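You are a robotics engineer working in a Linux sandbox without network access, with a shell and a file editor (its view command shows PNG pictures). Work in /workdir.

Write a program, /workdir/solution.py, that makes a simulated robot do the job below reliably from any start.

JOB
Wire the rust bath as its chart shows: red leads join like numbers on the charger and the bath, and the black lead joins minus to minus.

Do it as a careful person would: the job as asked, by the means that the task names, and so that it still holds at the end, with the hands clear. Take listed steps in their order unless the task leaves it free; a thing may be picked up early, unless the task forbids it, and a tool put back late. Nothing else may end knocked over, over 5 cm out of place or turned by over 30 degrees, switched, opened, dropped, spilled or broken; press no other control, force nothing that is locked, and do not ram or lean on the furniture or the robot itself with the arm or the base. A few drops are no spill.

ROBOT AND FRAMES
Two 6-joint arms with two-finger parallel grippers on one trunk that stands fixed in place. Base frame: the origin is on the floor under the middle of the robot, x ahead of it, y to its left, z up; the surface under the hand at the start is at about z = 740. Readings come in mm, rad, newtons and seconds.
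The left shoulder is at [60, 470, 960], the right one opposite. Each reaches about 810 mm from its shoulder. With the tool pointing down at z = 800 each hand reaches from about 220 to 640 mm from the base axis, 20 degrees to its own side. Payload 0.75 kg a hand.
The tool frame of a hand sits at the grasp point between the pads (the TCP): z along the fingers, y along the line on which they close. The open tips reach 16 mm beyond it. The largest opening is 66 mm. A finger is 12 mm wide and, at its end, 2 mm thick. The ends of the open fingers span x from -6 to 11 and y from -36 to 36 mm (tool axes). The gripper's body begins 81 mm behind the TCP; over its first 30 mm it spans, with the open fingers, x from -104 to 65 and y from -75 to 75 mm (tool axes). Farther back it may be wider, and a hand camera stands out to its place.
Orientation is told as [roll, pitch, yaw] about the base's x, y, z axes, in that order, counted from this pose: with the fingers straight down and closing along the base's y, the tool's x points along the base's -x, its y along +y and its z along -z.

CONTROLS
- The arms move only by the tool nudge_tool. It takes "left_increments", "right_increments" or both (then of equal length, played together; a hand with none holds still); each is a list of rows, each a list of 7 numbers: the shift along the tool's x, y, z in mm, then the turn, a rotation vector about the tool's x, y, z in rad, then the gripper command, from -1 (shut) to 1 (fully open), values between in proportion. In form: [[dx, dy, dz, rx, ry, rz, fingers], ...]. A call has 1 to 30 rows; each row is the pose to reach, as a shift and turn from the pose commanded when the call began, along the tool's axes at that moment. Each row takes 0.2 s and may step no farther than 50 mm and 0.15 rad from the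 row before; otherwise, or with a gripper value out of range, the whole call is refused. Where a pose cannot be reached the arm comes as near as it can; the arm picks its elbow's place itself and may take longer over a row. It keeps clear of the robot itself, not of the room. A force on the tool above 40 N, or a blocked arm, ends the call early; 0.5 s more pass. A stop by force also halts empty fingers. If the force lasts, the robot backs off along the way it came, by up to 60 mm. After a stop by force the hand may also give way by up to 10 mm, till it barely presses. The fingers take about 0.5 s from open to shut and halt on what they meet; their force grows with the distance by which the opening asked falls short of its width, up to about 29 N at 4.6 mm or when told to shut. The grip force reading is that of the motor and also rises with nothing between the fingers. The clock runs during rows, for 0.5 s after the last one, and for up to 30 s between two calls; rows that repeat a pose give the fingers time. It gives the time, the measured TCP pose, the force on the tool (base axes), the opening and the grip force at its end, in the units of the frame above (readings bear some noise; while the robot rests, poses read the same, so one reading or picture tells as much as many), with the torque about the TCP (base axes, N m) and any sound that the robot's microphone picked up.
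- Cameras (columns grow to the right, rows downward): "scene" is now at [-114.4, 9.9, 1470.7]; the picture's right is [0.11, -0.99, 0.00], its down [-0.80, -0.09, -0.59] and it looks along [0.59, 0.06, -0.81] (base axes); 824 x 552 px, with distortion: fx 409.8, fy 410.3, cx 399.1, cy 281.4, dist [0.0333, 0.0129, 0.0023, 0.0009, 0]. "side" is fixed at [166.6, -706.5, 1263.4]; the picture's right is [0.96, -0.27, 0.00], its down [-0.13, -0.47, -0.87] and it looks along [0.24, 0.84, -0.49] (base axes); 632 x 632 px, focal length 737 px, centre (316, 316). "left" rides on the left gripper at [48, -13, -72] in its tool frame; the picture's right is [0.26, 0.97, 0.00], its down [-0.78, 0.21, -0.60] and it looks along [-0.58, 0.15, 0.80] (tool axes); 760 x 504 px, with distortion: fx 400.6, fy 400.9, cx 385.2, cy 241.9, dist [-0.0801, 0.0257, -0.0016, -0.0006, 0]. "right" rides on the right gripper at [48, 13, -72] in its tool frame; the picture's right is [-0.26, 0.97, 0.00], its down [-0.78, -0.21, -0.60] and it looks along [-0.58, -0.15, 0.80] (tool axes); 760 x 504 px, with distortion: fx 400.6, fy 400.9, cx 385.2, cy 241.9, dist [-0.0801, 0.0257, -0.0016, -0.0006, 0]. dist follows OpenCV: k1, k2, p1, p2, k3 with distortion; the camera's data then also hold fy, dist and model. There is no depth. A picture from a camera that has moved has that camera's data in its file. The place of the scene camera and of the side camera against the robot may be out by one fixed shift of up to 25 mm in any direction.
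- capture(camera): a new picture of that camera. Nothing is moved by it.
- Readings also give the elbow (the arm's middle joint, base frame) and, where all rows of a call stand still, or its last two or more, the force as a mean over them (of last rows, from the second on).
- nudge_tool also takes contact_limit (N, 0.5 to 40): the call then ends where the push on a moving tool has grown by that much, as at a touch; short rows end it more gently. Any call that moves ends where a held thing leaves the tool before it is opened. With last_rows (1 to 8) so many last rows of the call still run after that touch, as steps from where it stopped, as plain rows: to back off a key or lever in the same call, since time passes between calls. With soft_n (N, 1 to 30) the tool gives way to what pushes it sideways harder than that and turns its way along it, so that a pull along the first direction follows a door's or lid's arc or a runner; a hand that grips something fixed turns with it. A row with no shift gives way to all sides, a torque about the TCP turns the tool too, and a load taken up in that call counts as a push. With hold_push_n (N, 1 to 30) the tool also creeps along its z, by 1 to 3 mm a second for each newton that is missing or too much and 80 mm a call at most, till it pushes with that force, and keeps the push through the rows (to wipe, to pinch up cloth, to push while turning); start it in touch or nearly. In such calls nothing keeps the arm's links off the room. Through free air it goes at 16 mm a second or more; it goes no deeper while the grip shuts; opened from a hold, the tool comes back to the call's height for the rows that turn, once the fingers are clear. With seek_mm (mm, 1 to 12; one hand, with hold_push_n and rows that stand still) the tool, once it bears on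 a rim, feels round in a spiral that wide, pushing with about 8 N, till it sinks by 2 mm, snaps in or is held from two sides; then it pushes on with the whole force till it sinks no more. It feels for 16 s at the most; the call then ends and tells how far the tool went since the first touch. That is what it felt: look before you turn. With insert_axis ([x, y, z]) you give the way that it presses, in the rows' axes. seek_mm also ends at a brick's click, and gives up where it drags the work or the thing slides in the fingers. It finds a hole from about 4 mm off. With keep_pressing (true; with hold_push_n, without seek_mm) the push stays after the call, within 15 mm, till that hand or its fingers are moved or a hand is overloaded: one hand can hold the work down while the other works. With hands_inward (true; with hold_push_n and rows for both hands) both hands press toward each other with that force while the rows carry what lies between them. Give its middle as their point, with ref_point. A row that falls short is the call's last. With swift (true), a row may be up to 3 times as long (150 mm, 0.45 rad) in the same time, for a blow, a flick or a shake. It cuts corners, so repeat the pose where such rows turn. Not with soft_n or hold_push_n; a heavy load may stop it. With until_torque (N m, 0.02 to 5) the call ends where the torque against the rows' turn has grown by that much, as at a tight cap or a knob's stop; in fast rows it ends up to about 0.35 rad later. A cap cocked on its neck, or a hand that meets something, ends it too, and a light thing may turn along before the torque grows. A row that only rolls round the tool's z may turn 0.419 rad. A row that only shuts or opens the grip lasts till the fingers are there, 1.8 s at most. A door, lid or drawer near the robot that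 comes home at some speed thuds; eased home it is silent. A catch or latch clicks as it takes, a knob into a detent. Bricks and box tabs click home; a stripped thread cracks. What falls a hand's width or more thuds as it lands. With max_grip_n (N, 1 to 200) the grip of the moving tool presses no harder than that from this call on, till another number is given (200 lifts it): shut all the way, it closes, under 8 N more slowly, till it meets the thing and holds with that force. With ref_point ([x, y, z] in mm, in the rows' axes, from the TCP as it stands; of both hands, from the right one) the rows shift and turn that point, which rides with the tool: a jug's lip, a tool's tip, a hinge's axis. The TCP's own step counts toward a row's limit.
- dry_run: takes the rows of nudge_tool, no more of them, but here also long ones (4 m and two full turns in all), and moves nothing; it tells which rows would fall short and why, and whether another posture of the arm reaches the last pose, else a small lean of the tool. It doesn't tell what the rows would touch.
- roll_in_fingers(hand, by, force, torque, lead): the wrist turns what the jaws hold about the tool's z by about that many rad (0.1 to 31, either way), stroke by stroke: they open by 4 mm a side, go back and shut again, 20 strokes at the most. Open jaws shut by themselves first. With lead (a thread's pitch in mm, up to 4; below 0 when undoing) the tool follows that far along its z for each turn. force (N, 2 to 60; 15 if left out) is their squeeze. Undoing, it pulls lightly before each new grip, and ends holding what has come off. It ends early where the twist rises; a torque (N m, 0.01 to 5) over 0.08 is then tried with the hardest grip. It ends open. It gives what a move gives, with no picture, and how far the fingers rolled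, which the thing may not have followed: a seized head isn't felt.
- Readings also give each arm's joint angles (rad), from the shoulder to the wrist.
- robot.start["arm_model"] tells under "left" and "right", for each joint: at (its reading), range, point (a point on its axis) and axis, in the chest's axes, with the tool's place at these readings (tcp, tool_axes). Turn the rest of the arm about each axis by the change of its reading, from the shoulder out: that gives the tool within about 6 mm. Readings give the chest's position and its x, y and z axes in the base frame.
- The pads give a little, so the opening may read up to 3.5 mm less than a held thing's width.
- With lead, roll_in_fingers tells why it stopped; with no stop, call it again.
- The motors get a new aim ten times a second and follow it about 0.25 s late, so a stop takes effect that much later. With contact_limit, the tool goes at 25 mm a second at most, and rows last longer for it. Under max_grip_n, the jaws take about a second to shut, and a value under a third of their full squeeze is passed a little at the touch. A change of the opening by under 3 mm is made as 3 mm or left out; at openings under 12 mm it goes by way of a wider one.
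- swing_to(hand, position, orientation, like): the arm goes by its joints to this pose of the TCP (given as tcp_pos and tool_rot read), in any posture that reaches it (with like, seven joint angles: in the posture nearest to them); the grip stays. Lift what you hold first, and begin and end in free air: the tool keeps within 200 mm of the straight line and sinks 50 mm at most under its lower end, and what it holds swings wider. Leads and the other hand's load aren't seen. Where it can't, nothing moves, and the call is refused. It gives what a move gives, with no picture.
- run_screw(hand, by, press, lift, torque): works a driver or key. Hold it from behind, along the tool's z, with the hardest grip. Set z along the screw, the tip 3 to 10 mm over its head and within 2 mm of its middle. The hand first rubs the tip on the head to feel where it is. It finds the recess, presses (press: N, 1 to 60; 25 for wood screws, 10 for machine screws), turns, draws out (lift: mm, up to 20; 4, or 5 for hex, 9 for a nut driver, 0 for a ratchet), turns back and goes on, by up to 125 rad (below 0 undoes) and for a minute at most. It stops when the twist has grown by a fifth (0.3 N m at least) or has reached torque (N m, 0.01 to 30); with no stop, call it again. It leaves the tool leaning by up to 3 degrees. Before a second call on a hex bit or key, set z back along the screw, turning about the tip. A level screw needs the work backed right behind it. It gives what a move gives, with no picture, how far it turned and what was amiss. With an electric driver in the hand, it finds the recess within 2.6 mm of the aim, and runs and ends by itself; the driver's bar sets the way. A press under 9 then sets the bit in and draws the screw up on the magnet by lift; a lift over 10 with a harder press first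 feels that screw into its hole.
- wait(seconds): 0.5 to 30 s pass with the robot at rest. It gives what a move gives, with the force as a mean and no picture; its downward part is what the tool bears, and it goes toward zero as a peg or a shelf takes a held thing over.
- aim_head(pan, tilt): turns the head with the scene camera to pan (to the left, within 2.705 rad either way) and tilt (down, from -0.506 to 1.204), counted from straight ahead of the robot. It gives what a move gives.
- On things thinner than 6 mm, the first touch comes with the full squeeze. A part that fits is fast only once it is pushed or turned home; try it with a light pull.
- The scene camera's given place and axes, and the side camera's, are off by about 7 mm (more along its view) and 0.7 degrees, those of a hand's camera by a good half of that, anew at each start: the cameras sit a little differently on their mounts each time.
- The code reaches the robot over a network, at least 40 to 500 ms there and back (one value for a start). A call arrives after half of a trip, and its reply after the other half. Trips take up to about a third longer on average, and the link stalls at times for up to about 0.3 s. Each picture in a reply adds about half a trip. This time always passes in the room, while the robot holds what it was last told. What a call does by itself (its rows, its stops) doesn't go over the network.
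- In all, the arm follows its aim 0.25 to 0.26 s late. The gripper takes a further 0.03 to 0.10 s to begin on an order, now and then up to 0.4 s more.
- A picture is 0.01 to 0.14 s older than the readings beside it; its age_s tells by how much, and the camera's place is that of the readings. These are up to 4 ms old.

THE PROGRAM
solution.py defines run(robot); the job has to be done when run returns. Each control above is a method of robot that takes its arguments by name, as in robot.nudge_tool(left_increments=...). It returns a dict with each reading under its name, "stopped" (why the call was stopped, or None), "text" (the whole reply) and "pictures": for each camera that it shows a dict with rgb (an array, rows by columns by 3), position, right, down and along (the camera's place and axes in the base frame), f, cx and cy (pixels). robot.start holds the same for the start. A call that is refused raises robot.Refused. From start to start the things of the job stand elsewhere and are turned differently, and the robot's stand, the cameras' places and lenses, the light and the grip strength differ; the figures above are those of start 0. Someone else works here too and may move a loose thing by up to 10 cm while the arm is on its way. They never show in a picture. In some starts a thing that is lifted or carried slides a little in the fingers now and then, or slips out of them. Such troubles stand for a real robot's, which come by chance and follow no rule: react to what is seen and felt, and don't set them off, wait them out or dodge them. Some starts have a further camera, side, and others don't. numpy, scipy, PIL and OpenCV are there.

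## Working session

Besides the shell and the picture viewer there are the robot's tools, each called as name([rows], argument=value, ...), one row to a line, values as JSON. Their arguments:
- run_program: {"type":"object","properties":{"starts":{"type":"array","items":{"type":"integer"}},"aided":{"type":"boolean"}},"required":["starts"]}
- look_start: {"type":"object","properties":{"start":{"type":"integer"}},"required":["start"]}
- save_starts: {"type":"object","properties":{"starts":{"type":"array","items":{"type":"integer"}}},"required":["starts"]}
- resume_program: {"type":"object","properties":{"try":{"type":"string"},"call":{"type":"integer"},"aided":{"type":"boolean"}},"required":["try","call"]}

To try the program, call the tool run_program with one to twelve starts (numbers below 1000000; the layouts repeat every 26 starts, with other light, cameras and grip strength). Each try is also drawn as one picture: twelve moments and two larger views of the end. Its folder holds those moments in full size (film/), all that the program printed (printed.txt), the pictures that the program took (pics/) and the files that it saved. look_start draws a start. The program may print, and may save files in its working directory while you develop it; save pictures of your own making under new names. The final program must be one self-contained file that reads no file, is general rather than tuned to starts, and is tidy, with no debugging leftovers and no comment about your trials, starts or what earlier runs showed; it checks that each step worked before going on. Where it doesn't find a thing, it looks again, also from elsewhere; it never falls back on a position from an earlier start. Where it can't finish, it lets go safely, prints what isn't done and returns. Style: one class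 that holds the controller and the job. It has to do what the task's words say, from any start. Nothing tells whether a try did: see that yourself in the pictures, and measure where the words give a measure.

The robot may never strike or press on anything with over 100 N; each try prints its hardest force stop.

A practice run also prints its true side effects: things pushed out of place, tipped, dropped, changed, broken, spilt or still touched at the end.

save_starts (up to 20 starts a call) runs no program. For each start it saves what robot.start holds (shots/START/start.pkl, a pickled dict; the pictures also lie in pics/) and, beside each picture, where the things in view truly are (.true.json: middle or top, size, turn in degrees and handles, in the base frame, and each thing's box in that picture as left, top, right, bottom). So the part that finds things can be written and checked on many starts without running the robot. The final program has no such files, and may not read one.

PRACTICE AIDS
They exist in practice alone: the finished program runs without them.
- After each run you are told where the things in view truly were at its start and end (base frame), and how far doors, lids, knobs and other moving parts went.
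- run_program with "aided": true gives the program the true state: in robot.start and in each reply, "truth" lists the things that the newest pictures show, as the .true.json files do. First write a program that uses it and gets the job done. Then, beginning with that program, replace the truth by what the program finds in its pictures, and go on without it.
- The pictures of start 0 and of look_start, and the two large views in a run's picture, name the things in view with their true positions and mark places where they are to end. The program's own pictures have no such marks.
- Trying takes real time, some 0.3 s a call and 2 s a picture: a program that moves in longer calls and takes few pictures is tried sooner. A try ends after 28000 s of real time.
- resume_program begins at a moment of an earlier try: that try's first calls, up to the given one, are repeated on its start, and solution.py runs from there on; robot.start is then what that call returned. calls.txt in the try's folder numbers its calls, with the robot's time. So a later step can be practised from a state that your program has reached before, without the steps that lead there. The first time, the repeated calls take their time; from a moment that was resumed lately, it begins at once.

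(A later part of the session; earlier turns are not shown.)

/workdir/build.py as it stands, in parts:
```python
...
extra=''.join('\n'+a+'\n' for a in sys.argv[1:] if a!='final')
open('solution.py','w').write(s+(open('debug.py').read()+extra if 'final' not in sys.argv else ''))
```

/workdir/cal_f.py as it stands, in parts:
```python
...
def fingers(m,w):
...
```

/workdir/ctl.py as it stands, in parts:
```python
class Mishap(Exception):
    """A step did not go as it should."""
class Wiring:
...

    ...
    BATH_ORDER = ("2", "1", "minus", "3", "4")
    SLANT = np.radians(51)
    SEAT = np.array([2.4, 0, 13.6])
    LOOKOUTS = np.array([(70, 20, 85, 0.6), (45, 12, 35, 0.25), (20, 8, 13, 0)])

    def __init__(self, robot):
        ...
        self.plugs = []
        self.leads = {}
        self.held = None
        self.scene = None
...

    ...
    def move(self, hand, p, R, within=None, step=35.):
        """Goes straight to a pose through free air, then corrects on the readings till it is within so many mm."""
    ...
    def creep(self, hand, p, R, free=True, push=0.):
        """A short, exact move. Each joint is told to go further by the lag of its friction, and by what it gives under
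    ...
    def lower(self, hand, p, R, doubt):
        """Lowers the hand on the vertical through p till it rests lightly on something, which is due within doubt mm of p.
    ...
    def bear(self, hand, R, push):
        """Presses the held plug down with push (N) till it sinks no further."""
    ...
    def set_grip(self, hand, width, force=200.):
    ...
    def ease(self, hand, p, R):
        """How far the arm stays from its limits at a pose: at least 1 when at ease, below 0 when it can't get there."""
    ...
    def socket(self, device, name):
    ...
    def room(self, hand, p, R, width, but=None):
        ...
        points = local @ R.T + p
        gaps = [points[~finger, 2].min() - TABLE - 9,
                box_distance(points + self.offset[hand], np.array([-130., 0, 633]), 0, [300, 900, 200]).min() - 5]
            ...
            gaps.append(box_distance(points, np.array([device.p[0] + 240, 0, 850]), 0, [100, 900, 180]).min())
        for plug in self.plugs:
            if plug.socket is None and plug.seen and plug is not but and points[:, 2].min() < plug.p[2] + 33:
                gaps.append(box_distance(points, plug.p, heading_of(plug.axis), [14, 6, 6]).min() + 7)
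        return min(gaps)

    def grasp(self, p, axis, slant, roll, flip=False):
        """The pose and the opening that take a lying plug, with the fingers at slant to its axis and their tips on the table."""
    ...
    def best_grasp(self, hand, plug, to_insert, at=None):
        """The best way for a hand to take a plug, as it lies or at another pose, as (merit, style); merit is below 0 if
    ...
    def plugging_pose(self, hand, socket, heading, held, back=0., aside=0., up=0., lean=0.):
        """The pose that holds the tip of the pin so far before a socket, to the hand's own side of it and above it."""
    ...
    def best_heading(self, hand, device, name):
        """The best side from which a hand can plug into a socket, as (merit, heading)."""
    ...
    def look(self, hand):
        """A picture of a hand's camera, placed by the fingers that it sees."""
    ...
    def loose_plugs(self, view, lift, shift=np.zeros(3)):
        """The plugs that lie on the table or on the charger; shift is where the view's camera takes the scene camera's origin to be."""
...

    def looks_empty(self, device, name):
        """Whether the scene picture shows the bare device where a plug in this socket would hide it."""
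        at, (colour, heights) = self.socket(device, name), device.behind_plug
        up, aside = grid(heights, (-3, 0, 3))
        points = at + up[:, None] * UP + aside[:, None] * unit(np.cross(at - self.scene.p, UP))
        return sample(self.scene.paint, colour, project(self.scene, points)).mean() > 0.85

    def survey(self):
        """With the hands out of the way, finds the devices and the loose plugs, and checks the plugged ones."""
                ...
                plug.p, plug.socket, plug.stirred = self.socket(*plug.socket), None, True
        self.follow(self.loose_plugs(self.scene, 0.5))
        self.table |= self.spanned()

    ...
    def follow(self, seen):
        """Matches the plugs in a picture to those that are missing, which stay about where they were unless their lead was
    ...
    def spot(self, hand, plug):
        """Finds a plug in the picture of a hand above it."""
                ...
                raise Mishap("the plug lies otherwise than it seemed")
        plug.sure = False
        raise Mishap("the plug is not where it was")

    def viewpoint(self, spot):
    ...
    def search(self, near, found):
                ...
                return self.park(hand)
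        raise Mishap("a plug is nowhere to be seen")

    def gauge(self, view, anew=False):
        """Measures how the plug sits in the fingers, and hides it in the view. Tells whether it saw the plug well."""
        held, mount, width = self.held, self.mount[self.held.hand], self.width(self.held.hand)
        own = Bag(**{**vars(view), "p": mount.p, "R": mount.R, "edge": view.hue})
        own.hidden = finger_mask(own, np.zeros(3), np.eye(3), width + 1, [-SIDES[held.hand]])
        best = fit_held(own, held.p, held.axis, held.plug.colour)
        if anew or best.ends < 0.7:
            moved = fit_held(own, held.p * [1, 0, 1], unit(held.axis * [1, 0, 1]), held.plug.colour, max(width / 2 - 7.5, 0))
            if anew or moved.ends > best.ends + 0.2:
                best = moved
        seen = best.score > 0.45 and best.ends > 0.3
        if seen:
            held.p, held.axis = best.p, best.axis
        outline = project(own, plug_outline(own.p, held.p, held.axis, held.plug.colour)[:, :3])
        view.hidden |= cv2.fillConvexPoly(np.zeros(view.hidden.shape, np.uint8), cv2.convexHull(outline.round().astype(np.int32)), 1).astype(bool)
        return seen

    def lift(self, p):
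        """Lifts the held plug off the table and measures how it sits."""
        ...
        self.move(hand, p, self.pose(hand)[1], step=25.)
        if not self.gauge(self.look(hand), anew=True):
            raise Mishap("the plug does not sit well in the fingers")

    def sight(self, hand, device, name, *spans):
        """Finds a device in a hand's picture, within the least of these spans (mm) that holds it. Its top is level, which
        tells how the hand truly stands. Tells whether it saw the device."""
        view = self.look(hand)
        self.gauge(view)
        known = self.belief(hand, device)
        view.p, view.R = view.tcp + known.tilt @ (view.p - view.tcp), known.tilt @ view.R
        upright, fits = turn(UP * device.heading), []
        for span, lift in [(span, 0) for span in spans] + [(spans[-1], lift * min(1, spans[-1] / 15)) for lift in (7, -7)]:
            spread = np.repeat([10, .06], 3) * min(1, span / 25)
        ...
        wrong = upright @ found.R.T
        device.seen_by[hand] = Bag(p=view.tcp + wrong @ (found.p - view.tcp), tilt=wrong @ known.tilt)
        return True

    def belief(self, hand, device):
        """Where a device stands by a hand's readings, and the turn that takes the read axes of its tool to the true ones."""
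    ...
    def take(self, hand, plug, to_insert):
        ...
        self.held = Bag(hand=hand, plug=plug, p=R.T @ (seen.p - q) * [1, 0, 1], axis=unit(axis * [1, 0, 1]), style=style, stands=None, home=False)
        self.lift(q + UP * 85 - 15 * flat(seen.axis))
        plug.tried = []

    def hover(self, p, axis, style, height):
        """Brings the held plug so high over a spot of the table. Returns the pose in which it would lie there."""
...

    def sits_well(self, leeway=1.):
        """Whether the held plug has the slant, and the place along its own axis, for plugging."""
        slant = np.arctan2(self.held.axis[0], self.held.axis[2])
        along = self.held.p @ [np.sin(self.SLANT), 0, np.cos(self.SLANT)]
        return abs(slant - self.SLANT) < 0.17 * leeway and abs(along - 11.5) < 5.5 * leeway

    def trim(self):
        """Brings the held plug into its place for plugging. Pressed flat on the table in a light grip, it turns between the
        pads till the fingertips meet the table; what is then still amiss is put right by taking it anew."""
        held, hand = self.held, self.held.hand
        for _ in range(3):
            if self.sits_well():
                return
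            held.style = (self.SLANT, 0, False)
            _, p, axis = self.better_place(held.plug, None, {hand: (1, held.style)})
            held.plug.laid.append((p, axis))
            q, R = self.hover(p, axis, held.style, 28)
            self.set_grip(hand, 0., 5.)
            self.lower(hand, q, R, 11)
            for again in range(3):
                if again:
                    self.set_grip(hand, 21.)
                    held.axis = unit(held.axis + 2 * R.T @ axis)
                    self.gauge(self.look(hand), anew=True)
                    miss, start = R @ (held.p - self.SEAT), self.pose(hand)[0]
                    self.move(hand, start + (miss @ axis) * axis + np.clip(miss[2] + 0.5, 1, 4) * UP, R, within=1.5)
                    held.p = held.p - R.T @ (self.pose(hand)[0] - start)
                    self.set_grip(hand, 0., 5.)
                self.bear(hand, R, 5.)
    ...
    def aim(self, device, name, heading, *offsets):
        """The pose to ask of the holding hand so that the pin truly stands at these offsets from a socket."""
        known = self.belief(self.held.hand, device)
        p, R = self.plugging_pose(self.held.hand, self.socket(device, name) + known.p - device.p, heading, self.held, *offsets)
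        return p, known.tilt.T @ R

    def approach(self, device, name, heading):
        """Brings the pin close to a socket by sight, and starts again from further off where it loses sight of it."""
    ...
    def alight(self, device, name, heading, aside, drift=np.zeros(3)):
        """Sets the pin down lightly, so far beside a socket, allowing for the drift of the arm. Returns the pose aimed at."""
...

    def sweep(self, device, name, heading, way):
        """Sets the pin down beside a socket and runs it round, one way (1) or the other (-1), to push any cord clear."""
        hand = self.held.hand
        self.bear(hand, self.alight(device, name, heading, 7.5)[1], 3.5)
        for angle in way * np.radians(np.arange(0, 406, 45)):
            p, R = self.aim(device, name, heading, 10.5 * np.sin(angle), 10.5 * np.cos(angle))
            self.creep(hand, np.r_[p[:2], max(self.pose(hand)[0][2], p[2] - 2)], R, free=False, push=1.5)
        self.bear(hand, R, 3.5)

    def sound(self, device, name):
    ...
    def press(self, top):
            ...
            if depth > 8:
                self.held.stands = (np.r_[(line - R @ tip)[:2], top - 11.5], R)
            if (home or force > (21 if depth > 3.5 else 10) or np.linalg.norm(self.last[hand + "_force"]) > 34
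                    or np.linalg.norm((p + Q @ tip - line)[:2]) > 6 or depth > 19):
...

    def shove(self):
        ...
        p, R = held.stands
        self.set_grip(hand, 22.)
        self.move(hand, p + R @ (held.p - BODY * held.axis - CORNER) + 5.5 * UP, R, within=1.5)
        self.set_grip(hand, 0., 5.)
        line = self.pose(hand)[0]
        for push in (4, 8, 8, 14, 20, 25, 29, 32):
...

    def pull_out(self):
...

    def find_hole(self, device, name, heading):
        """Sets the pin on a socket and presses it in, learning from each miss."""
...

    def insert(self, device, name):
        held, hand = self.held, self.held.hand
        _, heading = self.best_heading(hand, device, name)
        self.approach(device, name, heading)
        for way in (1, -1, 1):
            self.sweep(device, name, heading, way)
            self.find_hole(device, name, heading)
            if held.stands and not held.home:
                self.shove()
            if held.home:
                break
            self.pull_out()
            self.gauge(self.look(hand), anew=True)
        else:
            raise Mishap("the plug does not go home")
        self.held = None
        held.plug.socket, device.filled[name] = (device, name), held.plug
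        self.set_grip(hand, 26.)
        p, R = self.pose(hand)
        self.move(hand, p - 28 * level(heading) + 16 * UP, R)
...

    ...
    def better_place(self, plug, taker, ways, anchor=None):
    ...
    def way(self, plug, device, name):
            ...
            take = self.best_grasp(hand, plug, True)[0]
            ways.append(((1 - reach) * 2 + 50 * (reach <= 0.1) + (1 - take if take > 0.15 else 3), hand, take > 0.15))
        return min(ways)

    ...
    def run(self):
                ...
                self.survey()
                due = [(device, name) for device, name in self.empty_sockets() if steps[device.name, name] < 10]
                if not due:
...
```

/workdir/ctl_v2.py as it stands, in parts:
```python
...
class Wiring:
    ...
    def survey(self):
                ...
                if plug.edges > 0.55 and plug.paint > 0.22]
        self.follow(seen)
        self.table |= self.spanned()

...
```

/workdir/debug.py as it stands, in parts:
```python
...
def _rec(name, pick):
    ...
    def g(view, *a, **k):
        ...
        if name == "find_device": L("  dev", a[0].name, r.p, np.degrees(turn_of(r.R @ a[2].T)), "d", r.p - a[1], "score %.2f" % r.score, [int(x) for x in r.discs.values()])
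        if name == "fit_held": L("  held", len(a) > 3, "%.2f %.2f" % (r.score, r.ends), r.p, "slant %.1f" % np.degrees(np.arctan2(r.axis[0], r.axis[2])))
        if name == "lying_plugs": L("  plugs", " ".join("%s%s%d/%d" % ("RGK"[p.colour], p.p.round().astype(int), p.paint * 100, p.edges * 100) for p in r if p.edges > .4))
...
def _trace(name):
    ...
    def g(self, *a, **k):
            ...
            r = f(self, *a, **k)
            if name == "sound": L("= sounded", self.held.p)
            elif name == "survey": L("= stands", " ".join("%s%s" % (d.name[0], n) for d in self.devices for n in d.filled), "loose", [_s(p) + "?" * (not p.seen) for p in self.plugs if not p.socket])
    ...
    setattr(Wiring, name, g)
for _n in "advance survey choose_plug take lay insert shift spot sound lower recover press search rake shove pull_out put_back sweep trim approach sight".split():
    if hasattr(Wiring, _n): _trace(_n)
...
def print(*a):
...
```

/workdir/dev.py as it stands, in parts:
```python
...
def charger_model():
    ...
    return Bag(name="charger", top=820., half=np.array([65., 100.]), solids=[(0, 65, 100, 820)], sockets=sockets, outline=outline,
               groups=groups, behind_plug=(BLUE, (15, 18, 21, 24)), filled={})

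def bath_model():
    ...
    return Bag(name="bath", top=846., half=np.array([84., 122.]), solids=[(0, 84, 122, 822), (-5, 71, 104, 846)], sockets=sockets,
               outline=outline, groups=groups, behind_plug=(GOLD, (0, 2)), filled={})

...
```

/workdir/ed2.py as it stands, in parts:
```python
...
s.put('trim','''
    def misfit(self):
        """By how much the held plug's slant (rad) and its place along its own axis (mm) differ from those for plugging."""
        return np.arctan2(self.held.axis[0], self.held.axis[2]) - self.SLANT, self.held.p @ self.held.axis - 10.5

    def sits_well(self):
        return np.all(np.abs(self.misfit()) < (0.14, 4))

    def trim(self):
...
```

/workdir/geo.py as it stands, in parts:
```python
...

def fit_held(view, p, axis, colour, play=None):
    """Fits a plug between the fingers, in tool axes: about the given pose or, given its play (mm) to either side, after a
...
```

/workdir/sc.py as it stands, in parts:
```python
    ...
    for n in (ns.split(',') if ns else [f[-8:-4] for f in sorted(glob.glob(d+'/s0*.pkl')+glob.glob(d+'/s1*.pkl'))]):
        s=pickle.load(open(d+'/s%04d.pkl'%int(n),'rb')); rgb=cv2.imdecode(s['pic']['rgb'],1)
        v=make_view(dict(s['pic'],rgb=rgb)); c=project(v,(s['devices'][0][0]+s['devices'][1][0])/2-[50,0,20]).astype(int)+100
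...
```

```bash
cd /workdir; cp ctl.py ctl_v6.py; cat > ed7.py <<'E'
from edit import Src
s=Src('ctl.py')
s.rep('''    SLANT = np.radians(51)
''','''    SLANT = np.radians(51)
    TRIM = np.radians(45)
''')
s.rep('''        self.leads = {}
''','''        self.ghosts = []
        self.leads = {}
        self.failed = Counter()
''')
s.rep('''        gaps = [points[~finger, 2].min() - TABLE - 9,''','''        gaps = [3 * (points[~finger, 2].min() - TABLE - 7),''')
s.put('looks_empty','''
    def looks_empty(self, device, name):
        """Whether the scene picture shows the bare device where a plug in this socket would hide it."""
        at, (colour, green, heights) = self.socket(device, name), device.behind_plug
        up, aside = grid(heights, (-3, 0, 3))
        px = project(self.scene, at + up[:, None] * UP + aside[:, None] * unit(np.cross(at - self.scene.p, UP)))
        return sample(self.scene.paint, colour, px).mean() > 0.85 and sample(self.scene.edge, GREEN, px).mean() > green
''')
s.rep('''        for plug in self.plugs:
            plug.seen = False
            if plug.socket and self.looks_empty(*plug.socket):
''','''        seen = [fit for fit in self.loose_plugs(self.scene, 0.5) if all(np.linalg.norm(fit.p - p) > 12 for p in self.ghosts) or fit.edges > 0.85]
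        for plug in self.plugs:
            plug.seen = False
            surplus = (sum(fit.colour == plug.colour and fit.edges > 0.7 and fit.paint > 0.4 for fit in seen)
                       - sum(other.colour == plug.colour and other.socket is None for other in self.plugs))
            if plug.socket and surplus > 0 and self.looks_empty(*plug.socket):
''')
s.rep('''        self.follow(self.loose_plugs(self.scene, 0.5))
''','''        self.follow(seen)
''')
s.rep('''        plug.sure = False
        raise Mishap("the plug is not where it was")''','''        plug.sure = False
        self.ghosts.append(plug.p)
        raise Mishap("the plug is not where it was")''')
s.rep('''        raise Mishap("a plug is nowhere to be seen")''','''        self.ghosts = []
        raise Mishap("a plug is nowhere to be seen")''')
s.put('gauge','''
    def gauge(self, view, anew=False):
        """Measures how the plug sits in the fingers, and hides it in the view."""
        held, mount, colour = self.held, self.mount[self.held.hand], self.held.plug.colour
        own = Bag(**{**vars(view), "p": mount.p, "R": mount.R, "edge": view.hue})
        own.hidden = finger_mask(own, np.zeros(3), np.eye(3), self.width(held.hand) + 1, [-SIDES[held.hand]])
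        best = fit_held(own, held.p, held.axis, colour)
        if anew or best.ends < 0.7:
            moved = fit_held(own, held.p * [1, 0, 1], unit(held.axis * [1, 0, 1]), colour, search=True)
            if moved.score + moved.ends > best.score + best.ends + (-0.1 if anew else 0.25):
                best = moved
        if best.score < 0.4:
            raise Mishap("the plug does not sit well in the fingers")
        held.p, held.axis = best.p, best.axis
        outline = project(own, plug_outline(own.p, held.p, held.axis, colour)[:, :3])
        view.hidden |= cv2.fillConvexPoly(np.zeros(view.hidden.shape, np.uint8), cv2.convexHull(outline.round().astype(np.int32)), 1).astype(bool)
''')
s.rep('''        if not self.gauge(self.look(hand), anew=True):
            raise Mishap("the plug does not sit well in the fingers")
''','''        self.gauge(self.look(hand), anew=True)
''')
s.rep('''        self.gauge(view)
        known = self.belief(hand, device)
''','''        self.gauge(view)
        if not self.sits_well(1.6):
            raise Mishap("the plug has turned in the fingers")
        known = self.belief(hand, device)
''')
s.rep('''        device.seen_by[hand] = Bag(p=view.tcp + wrong @ (found.p - view.tcp), tilt=wrong @ known.tilt)
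''','''        device.seen_by[hand] = Bag(p=view.tcp + wrong @ (found.p - view.tcp), tilt=wrong @ known.tilt)
        self.held.hindered |= spans[-1] < 50 and cord_near(view, device, name, found.p, found.R)
''')
s.rep('''        tells how the hand truly stands. Tells whether it saw the device."""''','''        tells how the hand truly stands. Notes any cord at the socket, and tells whether it saw the device."""''')
s.put('take','''
    def home_in(self, hand, plug, style):
        """Brings the open fingers close over a lying plug by sight. Returns the plug as the hand sees it."""
        q, R, width = self.grasp(plug.p + self.offset[hand], plug.axis, *style)
        self.grip[hand] = 66.
        self.move(hand, q + UP * 150 - 30 * level(heading_of(q - self.shoulder[hand])), R)
        self.move(hand, q + UP * 90 + 30 * (style[0] - self.SLANT) * flat(R[:, 0]), R)
        seen = self.spot(hand, plug)
        self.grip[hand] = width
        for height in (40, 17, 17, 17):
            q, R, _ = self.grasp(seen.p, flat(seen.axis), *style)
            if self.ease(hand, q, R) < -0.2:
                raise Mishap("the plug lies turned out of reach")
            self.move(hand, q + UP * height, R, within=2.)
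            view = self.look(hand)
            fits = lying_plugs(view, seen.p[2], allowed=lambda spots: np.linalg.norm(spots - seen.p, axis=1) < 30)
            fits = [fit for fit in fits if fit.colour == plug.colour and np.linalg.norm(fit.p - seen.p) < 18 and fit.axis @ seen.axis > 0.7]
            seen = max(fits + [fit_resting(view, seen.p, seen.axis, plug.colour, 6.)], key=lambda fit: fit.edges)
            if seen.edges < 0.45:
                raise Mishap("the plug is no longer under the hand")
            q, R, _ = self.grasp(seen.p, flat(seen.axis), *style)
            if height < 20 and np.linalg.norm((q - self.pose(hand)[0])[:2]) < 2.5:
                break
        for other in SIDES:
            if other == hand or not self.offset[other].any():
                self.offset[other] = (seen.p - plug.p) * [1, 1, 0]
        return seen

    def close_on(self, hand, p, axis, style, shallow):
        """Feels for the table and closes on the plug at p; a shallow grip leaves the plug room to turn past the fingertips.
        Tells whether the fingers hold the plug and nothing else."""
        q, R, width = self.grasp(p, axis, *style)
        self.move(hand, q + 17 * UP, R, within=3.)
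        contact = self.lower(hand, q, R, 6)
        if contact > 11:
            return False
        centre, along = R.T @ (p - q), R.T @ axis
        rise = 10.7 - centre[2] - (3 - centre[0]) * along[2] / along[0]
        self.creep(hand, *self.pose(hand), free=False)
        if shallow and rise > 1.5:
            for height in (12, 6, 3, 0):
                self.creep(hand, q + (np.clip(contact, 1.7, 5.5) + rise + height) * UP, R)
        self.set_grip(hand, 0.)
        if 11 < self.width(hand) < 16:
            return True
        self.set_grip(hand, width)
        return False

    def take(self, hand, plug, to_insert):
        """Takes a lying plug by the middle or, where something lies against it there, nearer to one of its ends."""
        _, style = self.best_grasp(hand, plug, to_insert)
        plug.tried.append((hand, style))
        seen = self.home_in(hand, plug, style)
        plug.stirred = plug.mate.stirred = True
        axis = flat(seen.axis)
        for along in (0, 7, -6):
            if self.close_on(hand, seen.p + along * axis, axis, style, to_insert and style[0] > self.SLANT and not along):
                break
            self.move(hand, self.pose(hand)[0] + 16 * UP, self.pose(hand)[1])
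        else:
            raise Mishap("the fingers did not close on the plug")
        q, R = self.pose(hand)
        self.held = Bag(hand=hand, plug=plug, p=R.T @ (seen.p - q) * [1, 0, 1], axis=unit(R.T @ seen.axis * [1, 0, 1]), style=style,
                        stands=None, home=False, hindered=False)
        self.lift(q + UP * 85 - 15 * axis)
        plug.tried = []
''')
s.put('sits_well','''
    def sits_well(self, leeway=1.):
        """Whether the held plug has the slant, and the place along its own axis, for plugging."""
        slant = np.arctan2(self.held.axis[0], self.held.axis[2])
        along = self.held.p @ [np.sin(self.SLANT), 0, np.cos(self.SLANT)]
        return abs(slant - self.SLANT) < 0.19 * leeway and abs(along - 11.5) < 6.5 * leeway
''')
s.put('trim','''
    def trim(self):
        """Gives the held plug its slant for plugging: pressed flat on the table in a light grip, it turns between the pads."""
        held, hand = self.held, self.held.hand
        if self.sits_well():
            return
        held.style = (self.TRIM, 0, False)
        _, p, axis = self.better_place(held.plug, None, {hand: (1, held.style)})
        held.plug.laid.append((p, axis))
        for _ in range(2):
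            q, R = self.hover(p, axis, held.style, 30)
            self.set_grip(hand, 0., 5.)
            self.lower(hand, q, R, 11)
            self.bear(hand, R, 5.)
            self.creep(hand, *self.pose(hand), free=False)
            held.axis = unit(held.axis + 2 * R.T @ axis)
            self.set_grip(hand, 0.)
            self.lift(self.pose(hand)[0] + UP * 70)
            if self.sits_well():
                return
        raise Mishap("the plug does not take its slant")
''')
s.put('sweep','''
    def sweep(self, device, name, heading, way):
        """Runs the pin round a socket, one way (1) or the other (-1), to push any cord clear."""
        hand = self.held.hand
        for angle in way * np.radians(np.arange(0, 391, 30)):
            p, R = self.aim(device, name, heading, 10.5 * np.sin(angle), 10.5 * np.cos(angle))
            self.creep(hand, np.r_[p[:2], max(self.pose(hand)[0][2], p[2])], R, free=False, push=1.)
        self.held.hindered = False
''')
s.put('sound','''
    def sound(self, device, name, sunk=0.):
        """With the pin pressed on a device's top, or sunk so far into it, learns how far it is from the camera, which a
        picture tells only roughly."""
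        held, hand = self.held, self.held.hand
        self.sight(hand, device, name, 2, 6)
        (p, R), known = self.pose(hand), self.belief(hand, device)
        ball, R = held.p + (TIP - PIN) * held.axis, known.tilt @ R
        ray = unit(ball - self.mount[hand].p)
        further = (known.p[2] + PIN - sunk - (p + R @ ball)[2]) / (R @ ray)[2]
        held.hindered |= further > 5
        held.p = held.p + ray * np.clip(further, -6, 3) * (further <= 5)

    def touch(self, device, name, heading):
        """Sets the pin down beside the hole and sounds it there."""
        self.bear(self.held.hand, self.alight(device, name, heading, 6.5)[1], 3.5)
        self.sound(device, name)
''')
s.rep('''                self.held.stands = (np.r_[(line - R @ tip)[:2], top - 11.5], R)
''','''                self.held.stands = (np.r_[line[:2], top + (R @ tip)[2] + TIP - 11.5], R)
''')
s.put('shove','''
    def upright(self, device):
        """Whether the held plug stands upright, as it does in a socket; else it has only tipped over in the fingers."""
        held, hand = self.held, self.held.hand
        stands, held.stands = held.stands, None
        self.gauge(self.look(hand), anew=True)
        if (self.belief(hand, device).tilt @ self.pose(hand)[1] @ held.axis)[2] < -np.cos(0.2):
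            held.stands = stands
        return held.stands is not None

    def shove(self):
        """Pushes a plug that stands in its socket home with the fingertips on its shoulder, for it would slide between the pads."""
        held, hand = self.held, self.held.hand
        centre, R = held.stands
        self.set_grip(hand, 22.)
        self.move(hand, centre + (BODY + 4.5) * UP + 3 * flat(R[:, 2]) - R @ CORNER, R, within=1.5)
        self.set_grip(hand, 0., 5.)
        line = self.pose(hand)[0]
        for push in (4, 8, 8, 14, 20, 25, 29, 32):
            if not held.home and np.linalg.norm(self.last[hand + "_force"]) < 34:
                self.creep(hand, np.r_[line[:2], self.pose(hand)[0][2]], R, free=False, push=push)
        self.creep(hand, *self.pose(hand), free=False)
''')
s.rep('''            self.set_grip(hand, 22.)
            self.move(hand, *held.stands, within=1.5)
            held.stands = None
''','''            centre, R = held.stands
            self.set_grip(hand, 22.)
            self.move(hand, centre - R @ self.SEAT, R, within=1.5)
            held.p, held.stands = self.SEAT, None
''')
s.put('find_hole','''
    def find_hole(self, device, name, heading, drift):
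        """Sets the pin on a socket and presses it in; after a miss it tries once more. Adds what it learns to drift."""
        hand = self.held.hand
        for again in (True, False):
            p, _ = self.alight(device, name, heading, 0, drift)
            drift += 0.5 * np.clip(self.pose(hand)[0] - p, -2.5, 2.5) * [1, 1, 0]
            depth = self.press(p[2])
            if depth > 3.5:
                return
            if again:
                self.sound(device, name, max(depth - 0.4, 0))

    def plug_in(self, device, name, heading):
        """From close before a socket, gets the held plug home in it."""
        held, hand, drift = self.held, self.held.hand, np.zeros(3)
        for way in (1, -1, 1, -1):
            self.touch(device, name, heading)
            if held.hindered:
                self.sweep(device, name, heading, way)
                self.touch(device, name, heading)
            self.find_hole(device, name, heading, drift)
            if held.stands and not held.home and self.upright(device):
                self.shove()
            if held.home:
                return
            held.hindered = held.stands is not None or way < 0
            self.pull_out()
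            self.gauge(self.look(hand), anew=True)
        raise Mishap("the plug does not go home")
''')
s.put('insert','''
    def insert(self, device, name):
        held, hand = self.held, self.held.hand
        _, heading = self.best_heading(hand, device, name)
        try:
            self.approach(device, name, heading)
            self.plug_in(device, name, heading)
        except Mishap:
            if not held.home:
                self.failed[hand, device.name, name] += 1
                raise
            self.creep(hand, *self.pose(hand), free=False)
        self.held = None
        held.plug.socket, device.filled[name] = (device, name), held.plug
        self.set_grip(hand, 26.)
        p, R = self.pose(hand)
        self.move(hand, p - 28 * level(heading) + 16 * UP, R)
        self.move(hand, p - 70 * level(heading) + 90 * UP, R)
''')
s.rep('''            ways.append(((1 - reach) * 2 + 50 * (reach <= 0.1) + (1 - take if take > 0.15 else 3), hand, take > 0.15))
''','''            cost = 2 * (1 - reach) + 50 * (reach <= 0.1) + 1.5 * self.failed[hand, device.name, name]
            ways.append((cost + (1 - take if take > 0.15 else 3), hand, take > 0.15))
''')
s.rep("steps[device.name, name] < 10]","steps[device.name, name] < 14]")
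s.save()

g=Src('geo.py')
a=g.s.index('def fit_held')
g.s=g.s[:a]+'''def fit_held(view, p, axis, colour, search=False):
    """Fits a plug between the fingers, in tool axes: about the given pose, or after a search all round it."""
    across = np.array([0., 1, 0])
    away = np.cross(axis, across)
    if search:
        along, deep, pitch = grid(np.arange(-12, 13.), np.arange(-8, 9, 2.), np.arange(-.5, .51, .1))
        shifts, turns = p + along[:, None] * axis + deep[:, None] * away, turn(pitch[:, None] * across)
        best = edge_support(view, placed(plug_outline(view.p, p, axis, colour), -p, np.eye(3)), shifts, turns, 3.).argmax()
        p, axis = shifts[best], turns[best] @ axis
        away = unit(np.cross(axis, across))

    def pose(x):
        return p + x[0] * axis + x[1] * away + x[2] * across, turn(x[3] * across + x[4] * away) @ axis

    spread, reaches = ([4, 3, .5, .1, .02], [6, 3, 2, 2]) if search else ([.5, .2, .3, .003, .005], [3, 2])
    fit = fit_outline(view, lambda x: plug_outline(view.p, *pose(x), colour), spread, reaches)
    p, axis = pose(fit.x)
    return Bag(p=p, axis=axis, fit=fit, ends=fit.good[ENDS].mean(), score=fit.good.sum() / max(fit.shown.sum(), 30))
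'''
g.save()

d=Src('dev.py')
d.rep("behind_plug=(BLUE, (15, 18, 21, 24)), filled={})","behind_plug=(BLUE, 0, (15, 18, 21, 24)), plain_rings=(12.5, 14), filled={})")
d.rep("behind_plug=(GOLD, (0, 2)), filled={})","behind_plug=(GOLD, 90, (0, 2)), plain_rings=(6, 8.6), filled={})")
d.s=d.s.rstrip('\n')+'''


def cord_near(view, model, name, p, R):
    """Whether something redder or darker crosses the plain surface round a socket of a device at this pose."""
    rings = np.vstack([circle(0, 0, radius, 0, 40)[:, :3] for radius in model.plain_rings])
    px = project(view, p + (model.sockets[name] + rings) @ R.T)
    px = px[in_sight(view, px)]
    if len(px) < 10:
        return False
    red, dark = sample(view.hue, RED, px), sample(view.hue, DARK, px)
    return np.sum(red > np.percentile(red, 30) + 45) + np.sum(dark > np.median(dark) + 40) > 7
'''
d.save()
b=Src('debug.py')
b.rep('''L("  held", len(a) > 3,''','''L("  held", "search" in k,''')
b.rep('''sweep trim approach sight"''','''sweep trim approach sight close_on upright touch"''')
b.rep('''if name == "sound": L("= sounded", self.held.p)''','''if name == "sound": L("= sounded", self.held.p, "hindered" * bool(self.held.hindered))''')
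b.save()
E
python3 ed7.py && python3 build.py 'LIMIT=7' && python3 chk.py; cat /tmp/smoke/smoke.py | head -60
```

```text
import sys,pickle
sys.path.insert(0,'/workdir')
import solution as S
st=pickle.load(open('/workdir/shots/0/start.pkl','rb'))
class R:
    start=st
    class Refused(Exception): pass
    n=0
    def __getattr__(s,name):
        def f(**k):
            R.n+=1
            if R.n>30: raise RuntimeError('enough')
            return dict(st,stopped=None,text='')
        return f
S.run(R())
```

```bash
cd /workdir; cat > t23.py <<'E'
import sys,glob,re,numpy as np
rows=[]
for d in sorted(sum((glob.glob('runs/'+a+'*') for a in sys.argv[1:]),[])):
    L=[l.strip() for l in open(d+'/log.txt')]; cur=None
    for i,t in enumerate(L):
        if t.startswith('take'): cur=t.split('plug')[1][0]
        if cur and t.startswith('lower'):
            r=next((x for x in L[i+1:] if x.startswith(('= ','!!'))),'')
            a=[float(x) for x in re.search(r'R\[(.*?)\]',t).group(1).split()]
            if r.startswith('= '): rows.append((cur,abs(a[2])>30,abs(a[1])>3,float(r[2:]),d[14:]))
            cur=None
for c in 'RK':
    for sl,ro in ((False,False),(False,True),(True,False)):
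        print(c,'slanted' if sl else 'rolled' if ro else 'upright',[(round(r[3],1),r[4]) if c=='K' else round(r[3],1) for r in sorted(rows,key=lambda r:r[3]) if r[:3]==(c,sl,ro)])
E
python3 t23.py 032 030
```

```text
R upright [-1.8, -1.6, -0.6, -0.2, 0.8, 1.0, 1.4, 1.5, 1.5, 1.5, 1.6, 1.6, 1.6, 1.6, 1.7, 1.7, 1.7, 1.8, 1.8, 1.8, 1.9, 1.9, 1.9, 2.0, 2.0, 2.0, 2.0, 2.1, 2.2, 2.2, 2.3, 2.4, 2.6, 2.7, 2.8, 2.8, 2.9, 3.1, 6.7]
R rolled [-2.4, -1.2, -1.0, -0.9, -0.7, -0.7, -0.3, 0.1, 0.5, 0.6, 0.9, 1.0, 1.1, 1.2, 1.4, 1.4, 1.4, 1.5, 1.5, 1.5, 1.5, 1.5, 1.6, 1.6, 1.6, 1.6, 1.7, 1.7, 1.7, 1.7, 1.8, 1.8, 1.8, 1.9, 1.9, 2.1, 2.1, 2.2, 2.5, 2.5, 4.8, 5.6]
R slanted [-2.1, -1.7, -1.7, -1.5, -1.4, -1.4, -1.2, -0.6, -0.5, -0.0, 0.1, 0.7, 0.8, 0.9, 1.1, 1.1, 1.4, 1.4, 1.4, 1.5, 1.7, 1.8, 1.8, 2.0, 2.2, 2.2, 2.3, 2.4, 2.4, 2.4, 2.4, 2.9, 5.2, 5.9]
K upright [(3.3, '12'), (3.4, '12'), (3.6, '12'), (4.4, '9'), (4.4, '9'), (4.8, '1'), (4.9, '11'), (4.9, '1'), (5.1, '11'), (5.3, '6'), (5.8, '9'), (5.9, '20'), (6.5, '1'), (6.5, '20'), (6.5, '7')]
K rolled [(1.4, '12'), (3.9, '12'), (4.3, '3'), (4.8, '17'), (4.9, '3'), (5.2, '7'), (6.0, '1'), (6.4, '1')]
K slanted [(-0.8, '12'), (0.1, '12'), (2.5, '1'), (3.1, '9'), (3.2, '9'), (3.6, '6'), (4.2, '20'), (4.2, '1'), (4.8, '20'), (5.2, '0'), (5.4, '0'), (5.5, '7'), (5.7, '7'), (6.1, '1')]
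```

```bash
cd /workdir; cat > ed8.py <<'E'
from edit import Src
s=Src('ctl.py')
s.rep('''    def close_on(self, hand, p, axis, style, shallow):
        """Feels for the table and closes on the plug at p; a shallow grip leaves the plug room to turn past the fingertips.
        Tells whether the fingers hold the plug and nothing else."""
        q, R, width = self.grasp(p, axis, *style)
        self.move(hand, q + 17 * UP, R, within=3.)
''','''    def close_on(self, hand, seen, along, style, shallow):
        """Feels for the table and closes on a plug so far from its middle; a shallow grip leaves the plug room to turn past
        the fingertips. Tells whether the fingers hold the plug and nothing else."""
        axis, usual = flat(seen.axis), 1.7 if seen.colour == RED else 4.8
        q, R, width = self.grasp(seen.p + along * axis, axis, *style)
        if along:
            self.move(hand, self.pose(hand)[0] + 16 * UP, R)
            self.move(hand, q + 17 * UP, R, within=2.)
''')
s.rep('''        centre, along = R.T @ (p - q), R.T @ axis
        rise = 10.7 - centre[2] - (3 - centre[0]) * along[2] / along[0]
''','''        centre, pin = R.T @ (seen.p - q), R.T @ axis
        rise = 10.7 - centre[2] - (3 - centre[0]) * pin[2] / pin[0]
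''')
s.rep('''(np.clip(contact, 1.7, 5.5) + rise + height)''','''(np.clip(contact, usual - 1, usual + 1.5) + rise + height)''')
s.rep('''        axis = flat(seen.axis)
        for along in (0, 7, -6):
            if self.close_on(hand, seen.p + along * axis, axis, style, to_insert and style[0] > self.SLANT and not along):
                break
            self.move(hand, self.pose(hand)[0] + 16 * UP, self.pose(hand)[1])
        else:
            raise''','''        if not any(self.close_on(hand, seen, along, style, to_insert and style[0] > self.SLANT and not along) for along in (0, 7, -6)):
            raise''')
s.rep("self.lift(q + UP * 85 - 15 * axis)","self.lift(q + UP * 85 - 15 * flat(seen.axis))")
s.rep('''            if moved.score + moved.ends > best.score + best.ends + (-0.1 if anew else 0.25):
                best = moved
        if best.score < 0.4:
''','''            if moved.match > best.match + (-0.05 if anew or best.match < 0.38 else 0.12):
                best = moved
        if best.match < 0.38:
''')
s.rep('''        if not self.sits_well(1.6):
            raise Mishap("the plug has turned in the fingers")
''','')
s.rep('''        known = self.belief(self.held.hand, device)
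        p, R = self.plugging_pose(''','''        if max(self.misfit()) > 1.6:
            raise Mishap("the plug has turned in the fingers")
        known = self.belief(self.held.hand, device)
        p, R = self.plugging_pose(''')
s.put('sits_well','''
    def misfit(self):
        """How far the held plug is from its slant, and from its place along its own axis, for plugging; up to 1 will do."""
        slant = np.arctan2(self.held.axis[0], self.held.axis[2])
        along = self.held.p @ [np.sin(self.SLANT), 0, np.cos(self.SLANT)]
        return abs(slant - self.SLANT) / 0.19, abs(along - 11.5) / 6.5
''')
s.put('trim','''
    def trim(self):
        """Gives the held plug its slant for plugging: pressed flat on the table in a light grip, it turns between the pads."""
        held, hand = self.held, self.held.hand
        for _ in range(2):
            slant, along = self.misfit()
            if slant <= 1 or along > 1.3:
                break
            held.style = (self.TRIM, 0, False)
            _, p, axis = self.better_place(held.plug, None, {hand: (1, held.style)})
            held.plug.laid.append((p, axis))
            q, R = self.hover(p, axis, held.style, 30)
            self.set_grip(hand, 0., 5.)
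            self.lower(hand, q, R, 11)
            self.bear(hand, R, 5.)
            self.creep(hand, *self.pose(hand), free=False)
            held.axis = unit(held.axis + 2 * R.T @ axis)
            self.set_grip(hand, 0.)
            self.lift(self.pose(hand)[0] + UP * 70)
        if max(self.misfit()) > 1:
            raise Mishap("the plug does not take its place in the fingers")
''')
s.rep("held.hindered = held.stands is not None or way < 0","held.hindered |= held.stands is not None or way < 0")
s.save()
g=Src('geo.py')
g.rep('''    return Bag(p=p, axis=axis, fit=fit, ends=fit.good[ENDS].mean(), score=fit.good.sum() / max(fit.shown.sum(), 30))''','''    ends = fit.good[ENDS].mean()
    return Bag(p=p, axis=axis, fit=fit, ends=ends, match=(ends + fit.good.sum() / max(fit.shown.sum(), 30)) / 2)''')
g.save()
b=Src('debug.py')
b.rep('''"%.2f %.2f" % (r.score, r.ends)''','''"%.2f %.2f" % (2 * r.match - r.ends, r.ends)''')
b.save()
E
python3 ed8.py && python3 build.py 'LIMIT=7' && python3 chk.py; cd /tmp/smoke && python3 smoke.py; cd /workdir; grep -n "sits_well" ctl.py; cat t8.py | head -40
```

```text
~~~~~~~~~~~~~^^^^^^^^^^^^^^^^^^^^^^^^^^^^^^^^^^^^^^^^^^^
  File "/workdir/solution.py", line 1586, in f
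    r = getattr(s.r, name)(**k); _S.n += 1
  File "/tmp/smoke/smoke.py", line 12, in f
    if R.n>30: raise RuntimeError('enough')
               ^^^^^^^^^^^^^^^^^^^^^^^^^^^^
RuntimeError: enough

from lib import *
import pickle,json
np.set_printoptions(precision=1,suppress=True,linewidth=200)
def world(n):
    st=pickle.load(open(f"shots/{n}/start.pkl",'rb')); T={}
    import glob
    for f in glob.glob(f'shots/{n}/pics/*.true.json'):
        for t in json.load(open(f))['things']: T[(t['name'],tuple(t['centre']))]=t
    w=Wiring(Bag(start=st)); T=list(T.values())
    import os
    C=pickle.load(open('worlds.pkl','rb')) if os.path.exists('worlds.pkl') else {}
    if n not in C:
        v=make_view(st['pictures']['scene']); F=[find_device(v,d,np.array([520,50,d.top]),np.eye(3),300,0.55,[8,8,.5,.005,.005,.08],8) for d in w.devices]
        t=[t for t in T if 'bath' in t['name']]; P=np.array([t['centre'] for t in T if 'plug' in t['name']])
        ds=np.array([P[np.linalg.norm(P-q.p,axis=1).argmin()]-q.p-3.5*q.axis for q in lying_plugs(v,LYING,.5) if q.edges>.7]); sh=np.r_[t[0]['centre'][:2]-F[1].p[:2],0] if t else np.median(ds,0)*[1,1,0]
        C[n]=[(f.p+sh,heading_of(f.R[:,0]),f.score) for f in F]; pickle.dump(C,open('worlds.pkl','wb'))
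    for d,c in zip(w.devices,C[n]): d.p,d.heading,d.score=c
    P=[t for t in T if 'plug' in t['name']]; mid=np.mean([t['centre'][1] for t in P])
    for t in P:
        a=level(np.radians(t['yaw']+90)); a=a*np.sign(a[1])*np.sign(t['centre'][1]-mid)
        w.plugs.append(Bag(p=np.array([*t['centre'][:2],LYING])-3.5*a,axis=a,colour=RED if 'red' in t['name'] else DARK,seen=True,missed=False,stirred=False,sure=False,mate=None,socket=None,tried=[],laid=[]))
    return w
if __name__=='__main__':
  for n in range(26):
    w=world(n)
    if not w: print(n,'none'); continue
    o='%2d %.1f %.1f'%(n,*[d.score for d in w.devices])
    for p in sorted(w.plugs,key=lambda p:-p.p[0])[:4]:
        gap=min(box_distance(p.p,d.p,d.heading,[*d.half,200]) for d in w.devices)
        a=max(w.best_grasp(h,p,True)[0] for h in SIDES); b=max(w.best_grasp(h,p,False) for h in SIDES)
        o+=' | %s%3d g%3d %4.1f %4.1f r%4.2f'%('L' if p.axis[1]>0 else 'R',p.p[0],gap,a,b[0],abs(b[1][1]))
    print(o)
```

```bash
cd /workdir; cat > ld.py <<'E'
from lib import *
import pickle,glob
np.set_printoptions(precision=1,suppress=True,linewidth=200)
def load(run,n):
    d=glob.glob('runs/'+run.replace('_','_start'))[0]; s=pickle.load(open(d+'/s%04d.pkl'%n,'rb'))
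    w=Wiring(Bag(start=pickle.load(open('shots/0/start.pkl','rb')))); w.last=s['last']; w.offset=s['offset']; w.table=s['table']; w.mount=s['mount']
    w.scene=make_view(dict(s['pic'],rgb=cv2.imdecode(s['pic']['rgb'],1))); w.plugs=[Bag(**p) for p in s['plugs']]
    for p in w.plugs:
        p.mate=None if p.mate is None else w.plugs[p.mate]; p.socket=p.socket and (w.devices[p.socket[0]],p.socket[1])
    for dv,(p,h,sb,f) in zip(w.devices,s['devices']): dv.p,dv.heading,dv.seen_by,dv.filled=p,h,sb,{k:w.plugs[i] for k,i in f.items()}
    w.leads={k:w.plugs[i] for k,i in s['leads'].items()}
    return w
def states(run): return sorted(int(f[-8:-4]) for f in glob.glob(glob.glob('runs/'+run.replace('_','_start'))[0]+'/s[0-9]*.pkl'))
E
cat > t24.py <<'E'
from ld import *
import time
for run in ('032_9','032_20','032_1'):
  for n in states(run)[:11]:
    w=load(run,n); dev,name=w.empty_sockets()[0]
    try: plug=w.choose_plug(dev,name)
    except Exception as e: print(e); continue
    _,hand,ready=w.way(plug,dev,name); m,style=w.best_grasp(hand,plug,True); o='%s %d %s%s %s %.2f slant %d roll %.2f'%(run,n,dev.name[0],name,hand,m,np.degrees(style[0]),style[1])
    for sl in (w.SLANT,w.TRIM):
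        t=time.time()
        try: _,p,a=w.better_place(plug,None,{hand:(1,(sl,0,False))}); o+=' | d%3d turn%3d m%.2f t%.1f'%(np.linalg.norm(p-plug.p),np.degrees(np.arccos(np.clip(a@plug.axis,-1,1))),w.grasp_merit(hand,plug,p,a,(sl,0,False)),time.time()-t)
        except Mishap as e: o+=' | none'
    print(o)
E
python3 t24.py
```

```text
032_9 4 cminus left 0.73 slant 90 roll 0.00 | d 87 turn  7 m1.00 t0.1 | d 87 turn  7 m0.84 t0.1
032_9 122 c4 left 0.19 slant 90 roll 0.33 | d 99 turn  7 m1.00 t0.1 | d 94 turn  7 m0.84 t0.2
032_9 211 c3 left 0.49 slant 90 roll 0.13 | d 78 turn  8 m1.00 t0.1 | d 75 turn  8 m0.84 t0.4
032_9 326 c2 left 1.00 slant 51 roll 0.00 | d 68 turn  1 m1.00 t0.1 | d 68 turn  1 m0.84 t0.5
032_9 406 c1 left 1.00 slant 51 roll 0.00 | d 67 turn  4 m1.00 t0.1 | d 67 turn  4 m0.84 t0.6
032_9 471 b2 right 1.00 slant 51 roll 0.00 | d 43 turn 21 m1.00 t0.1 | d 30 turn 21 m0.84 t0.3
032_9 551 b1 right 0.85 slant 90 roll 0.00 | d 34 turn 64 m0.98 t0.4 | d 37 turn 76 m0.83 t0.8
032_9 646 bminus right 0.85 slant 90 roll 0.00 | d 19 turn  2 m1.00 t0.1 | d 19 turn  2 m0.84 t0.4
032_9 812 b3 right 0.49 slant 90 roll -0.24 | d 46 turn 15 m1.00 t0.1 | d 46 turn 15 m0.84 t0.3
032_9 932 bminus right 0.04 slant 90 roll -0.33 | d162 turn 38 m1.00 t0.2 | d144 turn 50 m0.84 t1.0
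032_9 977 bminus right -0.02 slant 90 roll -0.24 | d 50 turn 43 m1.00 t0.1 | d 50 turn 43 m0.84 t0.5
032_20 4 cminus left 1.00 slant 51 roll 0.00 | d 62 turn  4 m1.00 t0.1 | d 62 turn  4 m0.84 t0.2
032_20 73 c4 left 0.39 slant 90 roll 0.24 | d 67 turn 32 m1.00 t0.1 | d 67 turn 32 m0.84 t0.5
032_20 163 c3 left 0.85 slant 90 roll 0.00 | d 59 turn  4 m1.00 t0.1 | d 59 turn  4 m0.84 t0.7
032_20 194 c3 left 0.85 slant 90 roll 0.00 | d 30 turn 25 m1.00 t0.3 | d  7 turn 37 m0.84 t1.4
032_20 311 c2 left 1.00 slant 51 roll 0.00 | d 62 turn  5 m1.00 t0.1 | d 62 turn  5 m0.84 t0.6
032_20 380 c1 left 0.66 slant 90 roll -0.13 | d 61 turn  4 m1.00 t0.1 | d 61 turn  4 m0.84 t0.5
032_20 483 b2 left 0.66 slant 90 roll -0.13 | d 83 turn  8 m1.00 t0.1 | d 79 turn  3 m0.84 t0.5
032_20 620 b1 left 1.00 slant 51 roll 0.00 | d 22 turn  4 m1.00 t0.1 | d 22 turn  7 m0.84 t0.4
032_20 704 bminus right 0.85 slant 90 roll 0.00 | d  5 turn 22 m1.00 t0.1 | d 13 turn 22 m0.84 t0.4
032_20 753 bminus right 0.85 slant 90 roll 0.00 | d 36 turn  9 m1.00 t0.1 | d 46 turn  9 m0.84 t0.7
032_20 870 bminus left 0.38 slant 51 roll 0.00 | d190 turn 14 m1.00 t0.2 | d136 turn 45 m0.84 t1.5
032_1 4 cminus left 0.85 slant 90 roll 0.00 | d107 turn  5 m1.00 t0.1 | d107 turn  5 m0.84 t0.2
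032_1 43 cminus left 0.42 slant 51 roll 0.00 | d 62 turn  1 m1.00 t0.1 | d 62 turn  1 m0.84 t0.3
032_1 129 c4 left 0.27 slant 90 roll 0.24 | d 93 turn  4 m1.00 t0.1 | d 93 turn  4 m0.84 t0.4
032_1 150 c4 left 0.09 slant 90 roll 0.24 | d100 turn  5 m1.00 t0.1 | d100 turn  5 m0.84 t0.3
032_1 182 c4 left 0.97 slant 51 roll 0.00 | d 77 turn  2 m1.00 t0.1 | d 77 turn  2 m0.84 t0.5
032_1 257 c3 left 0.55 slant 90 roll 0.13 | d 62 turn  2 m1.00 t0.1 | d 62 turn  2 m0.84 t0.4
032_1 341 c3 left 0.22 slant 90 roll 0.24 | d100 turn 13 m1.00 t0.1 | d 70 turn 13 m0.84 t0.7
032_1 387 c3 left 1.00 slant 51 roll 0.00 | d 48 turn 12 m1.00 t0.1 | d 48 turn 12 m0.84 t2.0
032_1 565 c2 left 1.00 slant 51 roll 0.00 | d 62 turn  5 m1.00 t0.1 | d 62 turn  5 m0.84 t0.5
032_1 634 c1 left 1.00 slant 51 roll 0.00 | d 60 turn  3 m1.00 t0.1 | d 60 turn  3 m0.84 t0.5
032_1 706 b2 left 0.43 slant 71 roll -0.13 | d 30 turn 14 m0.89 t0.1 | d 75 turn 26 m0.84 t0.5
```

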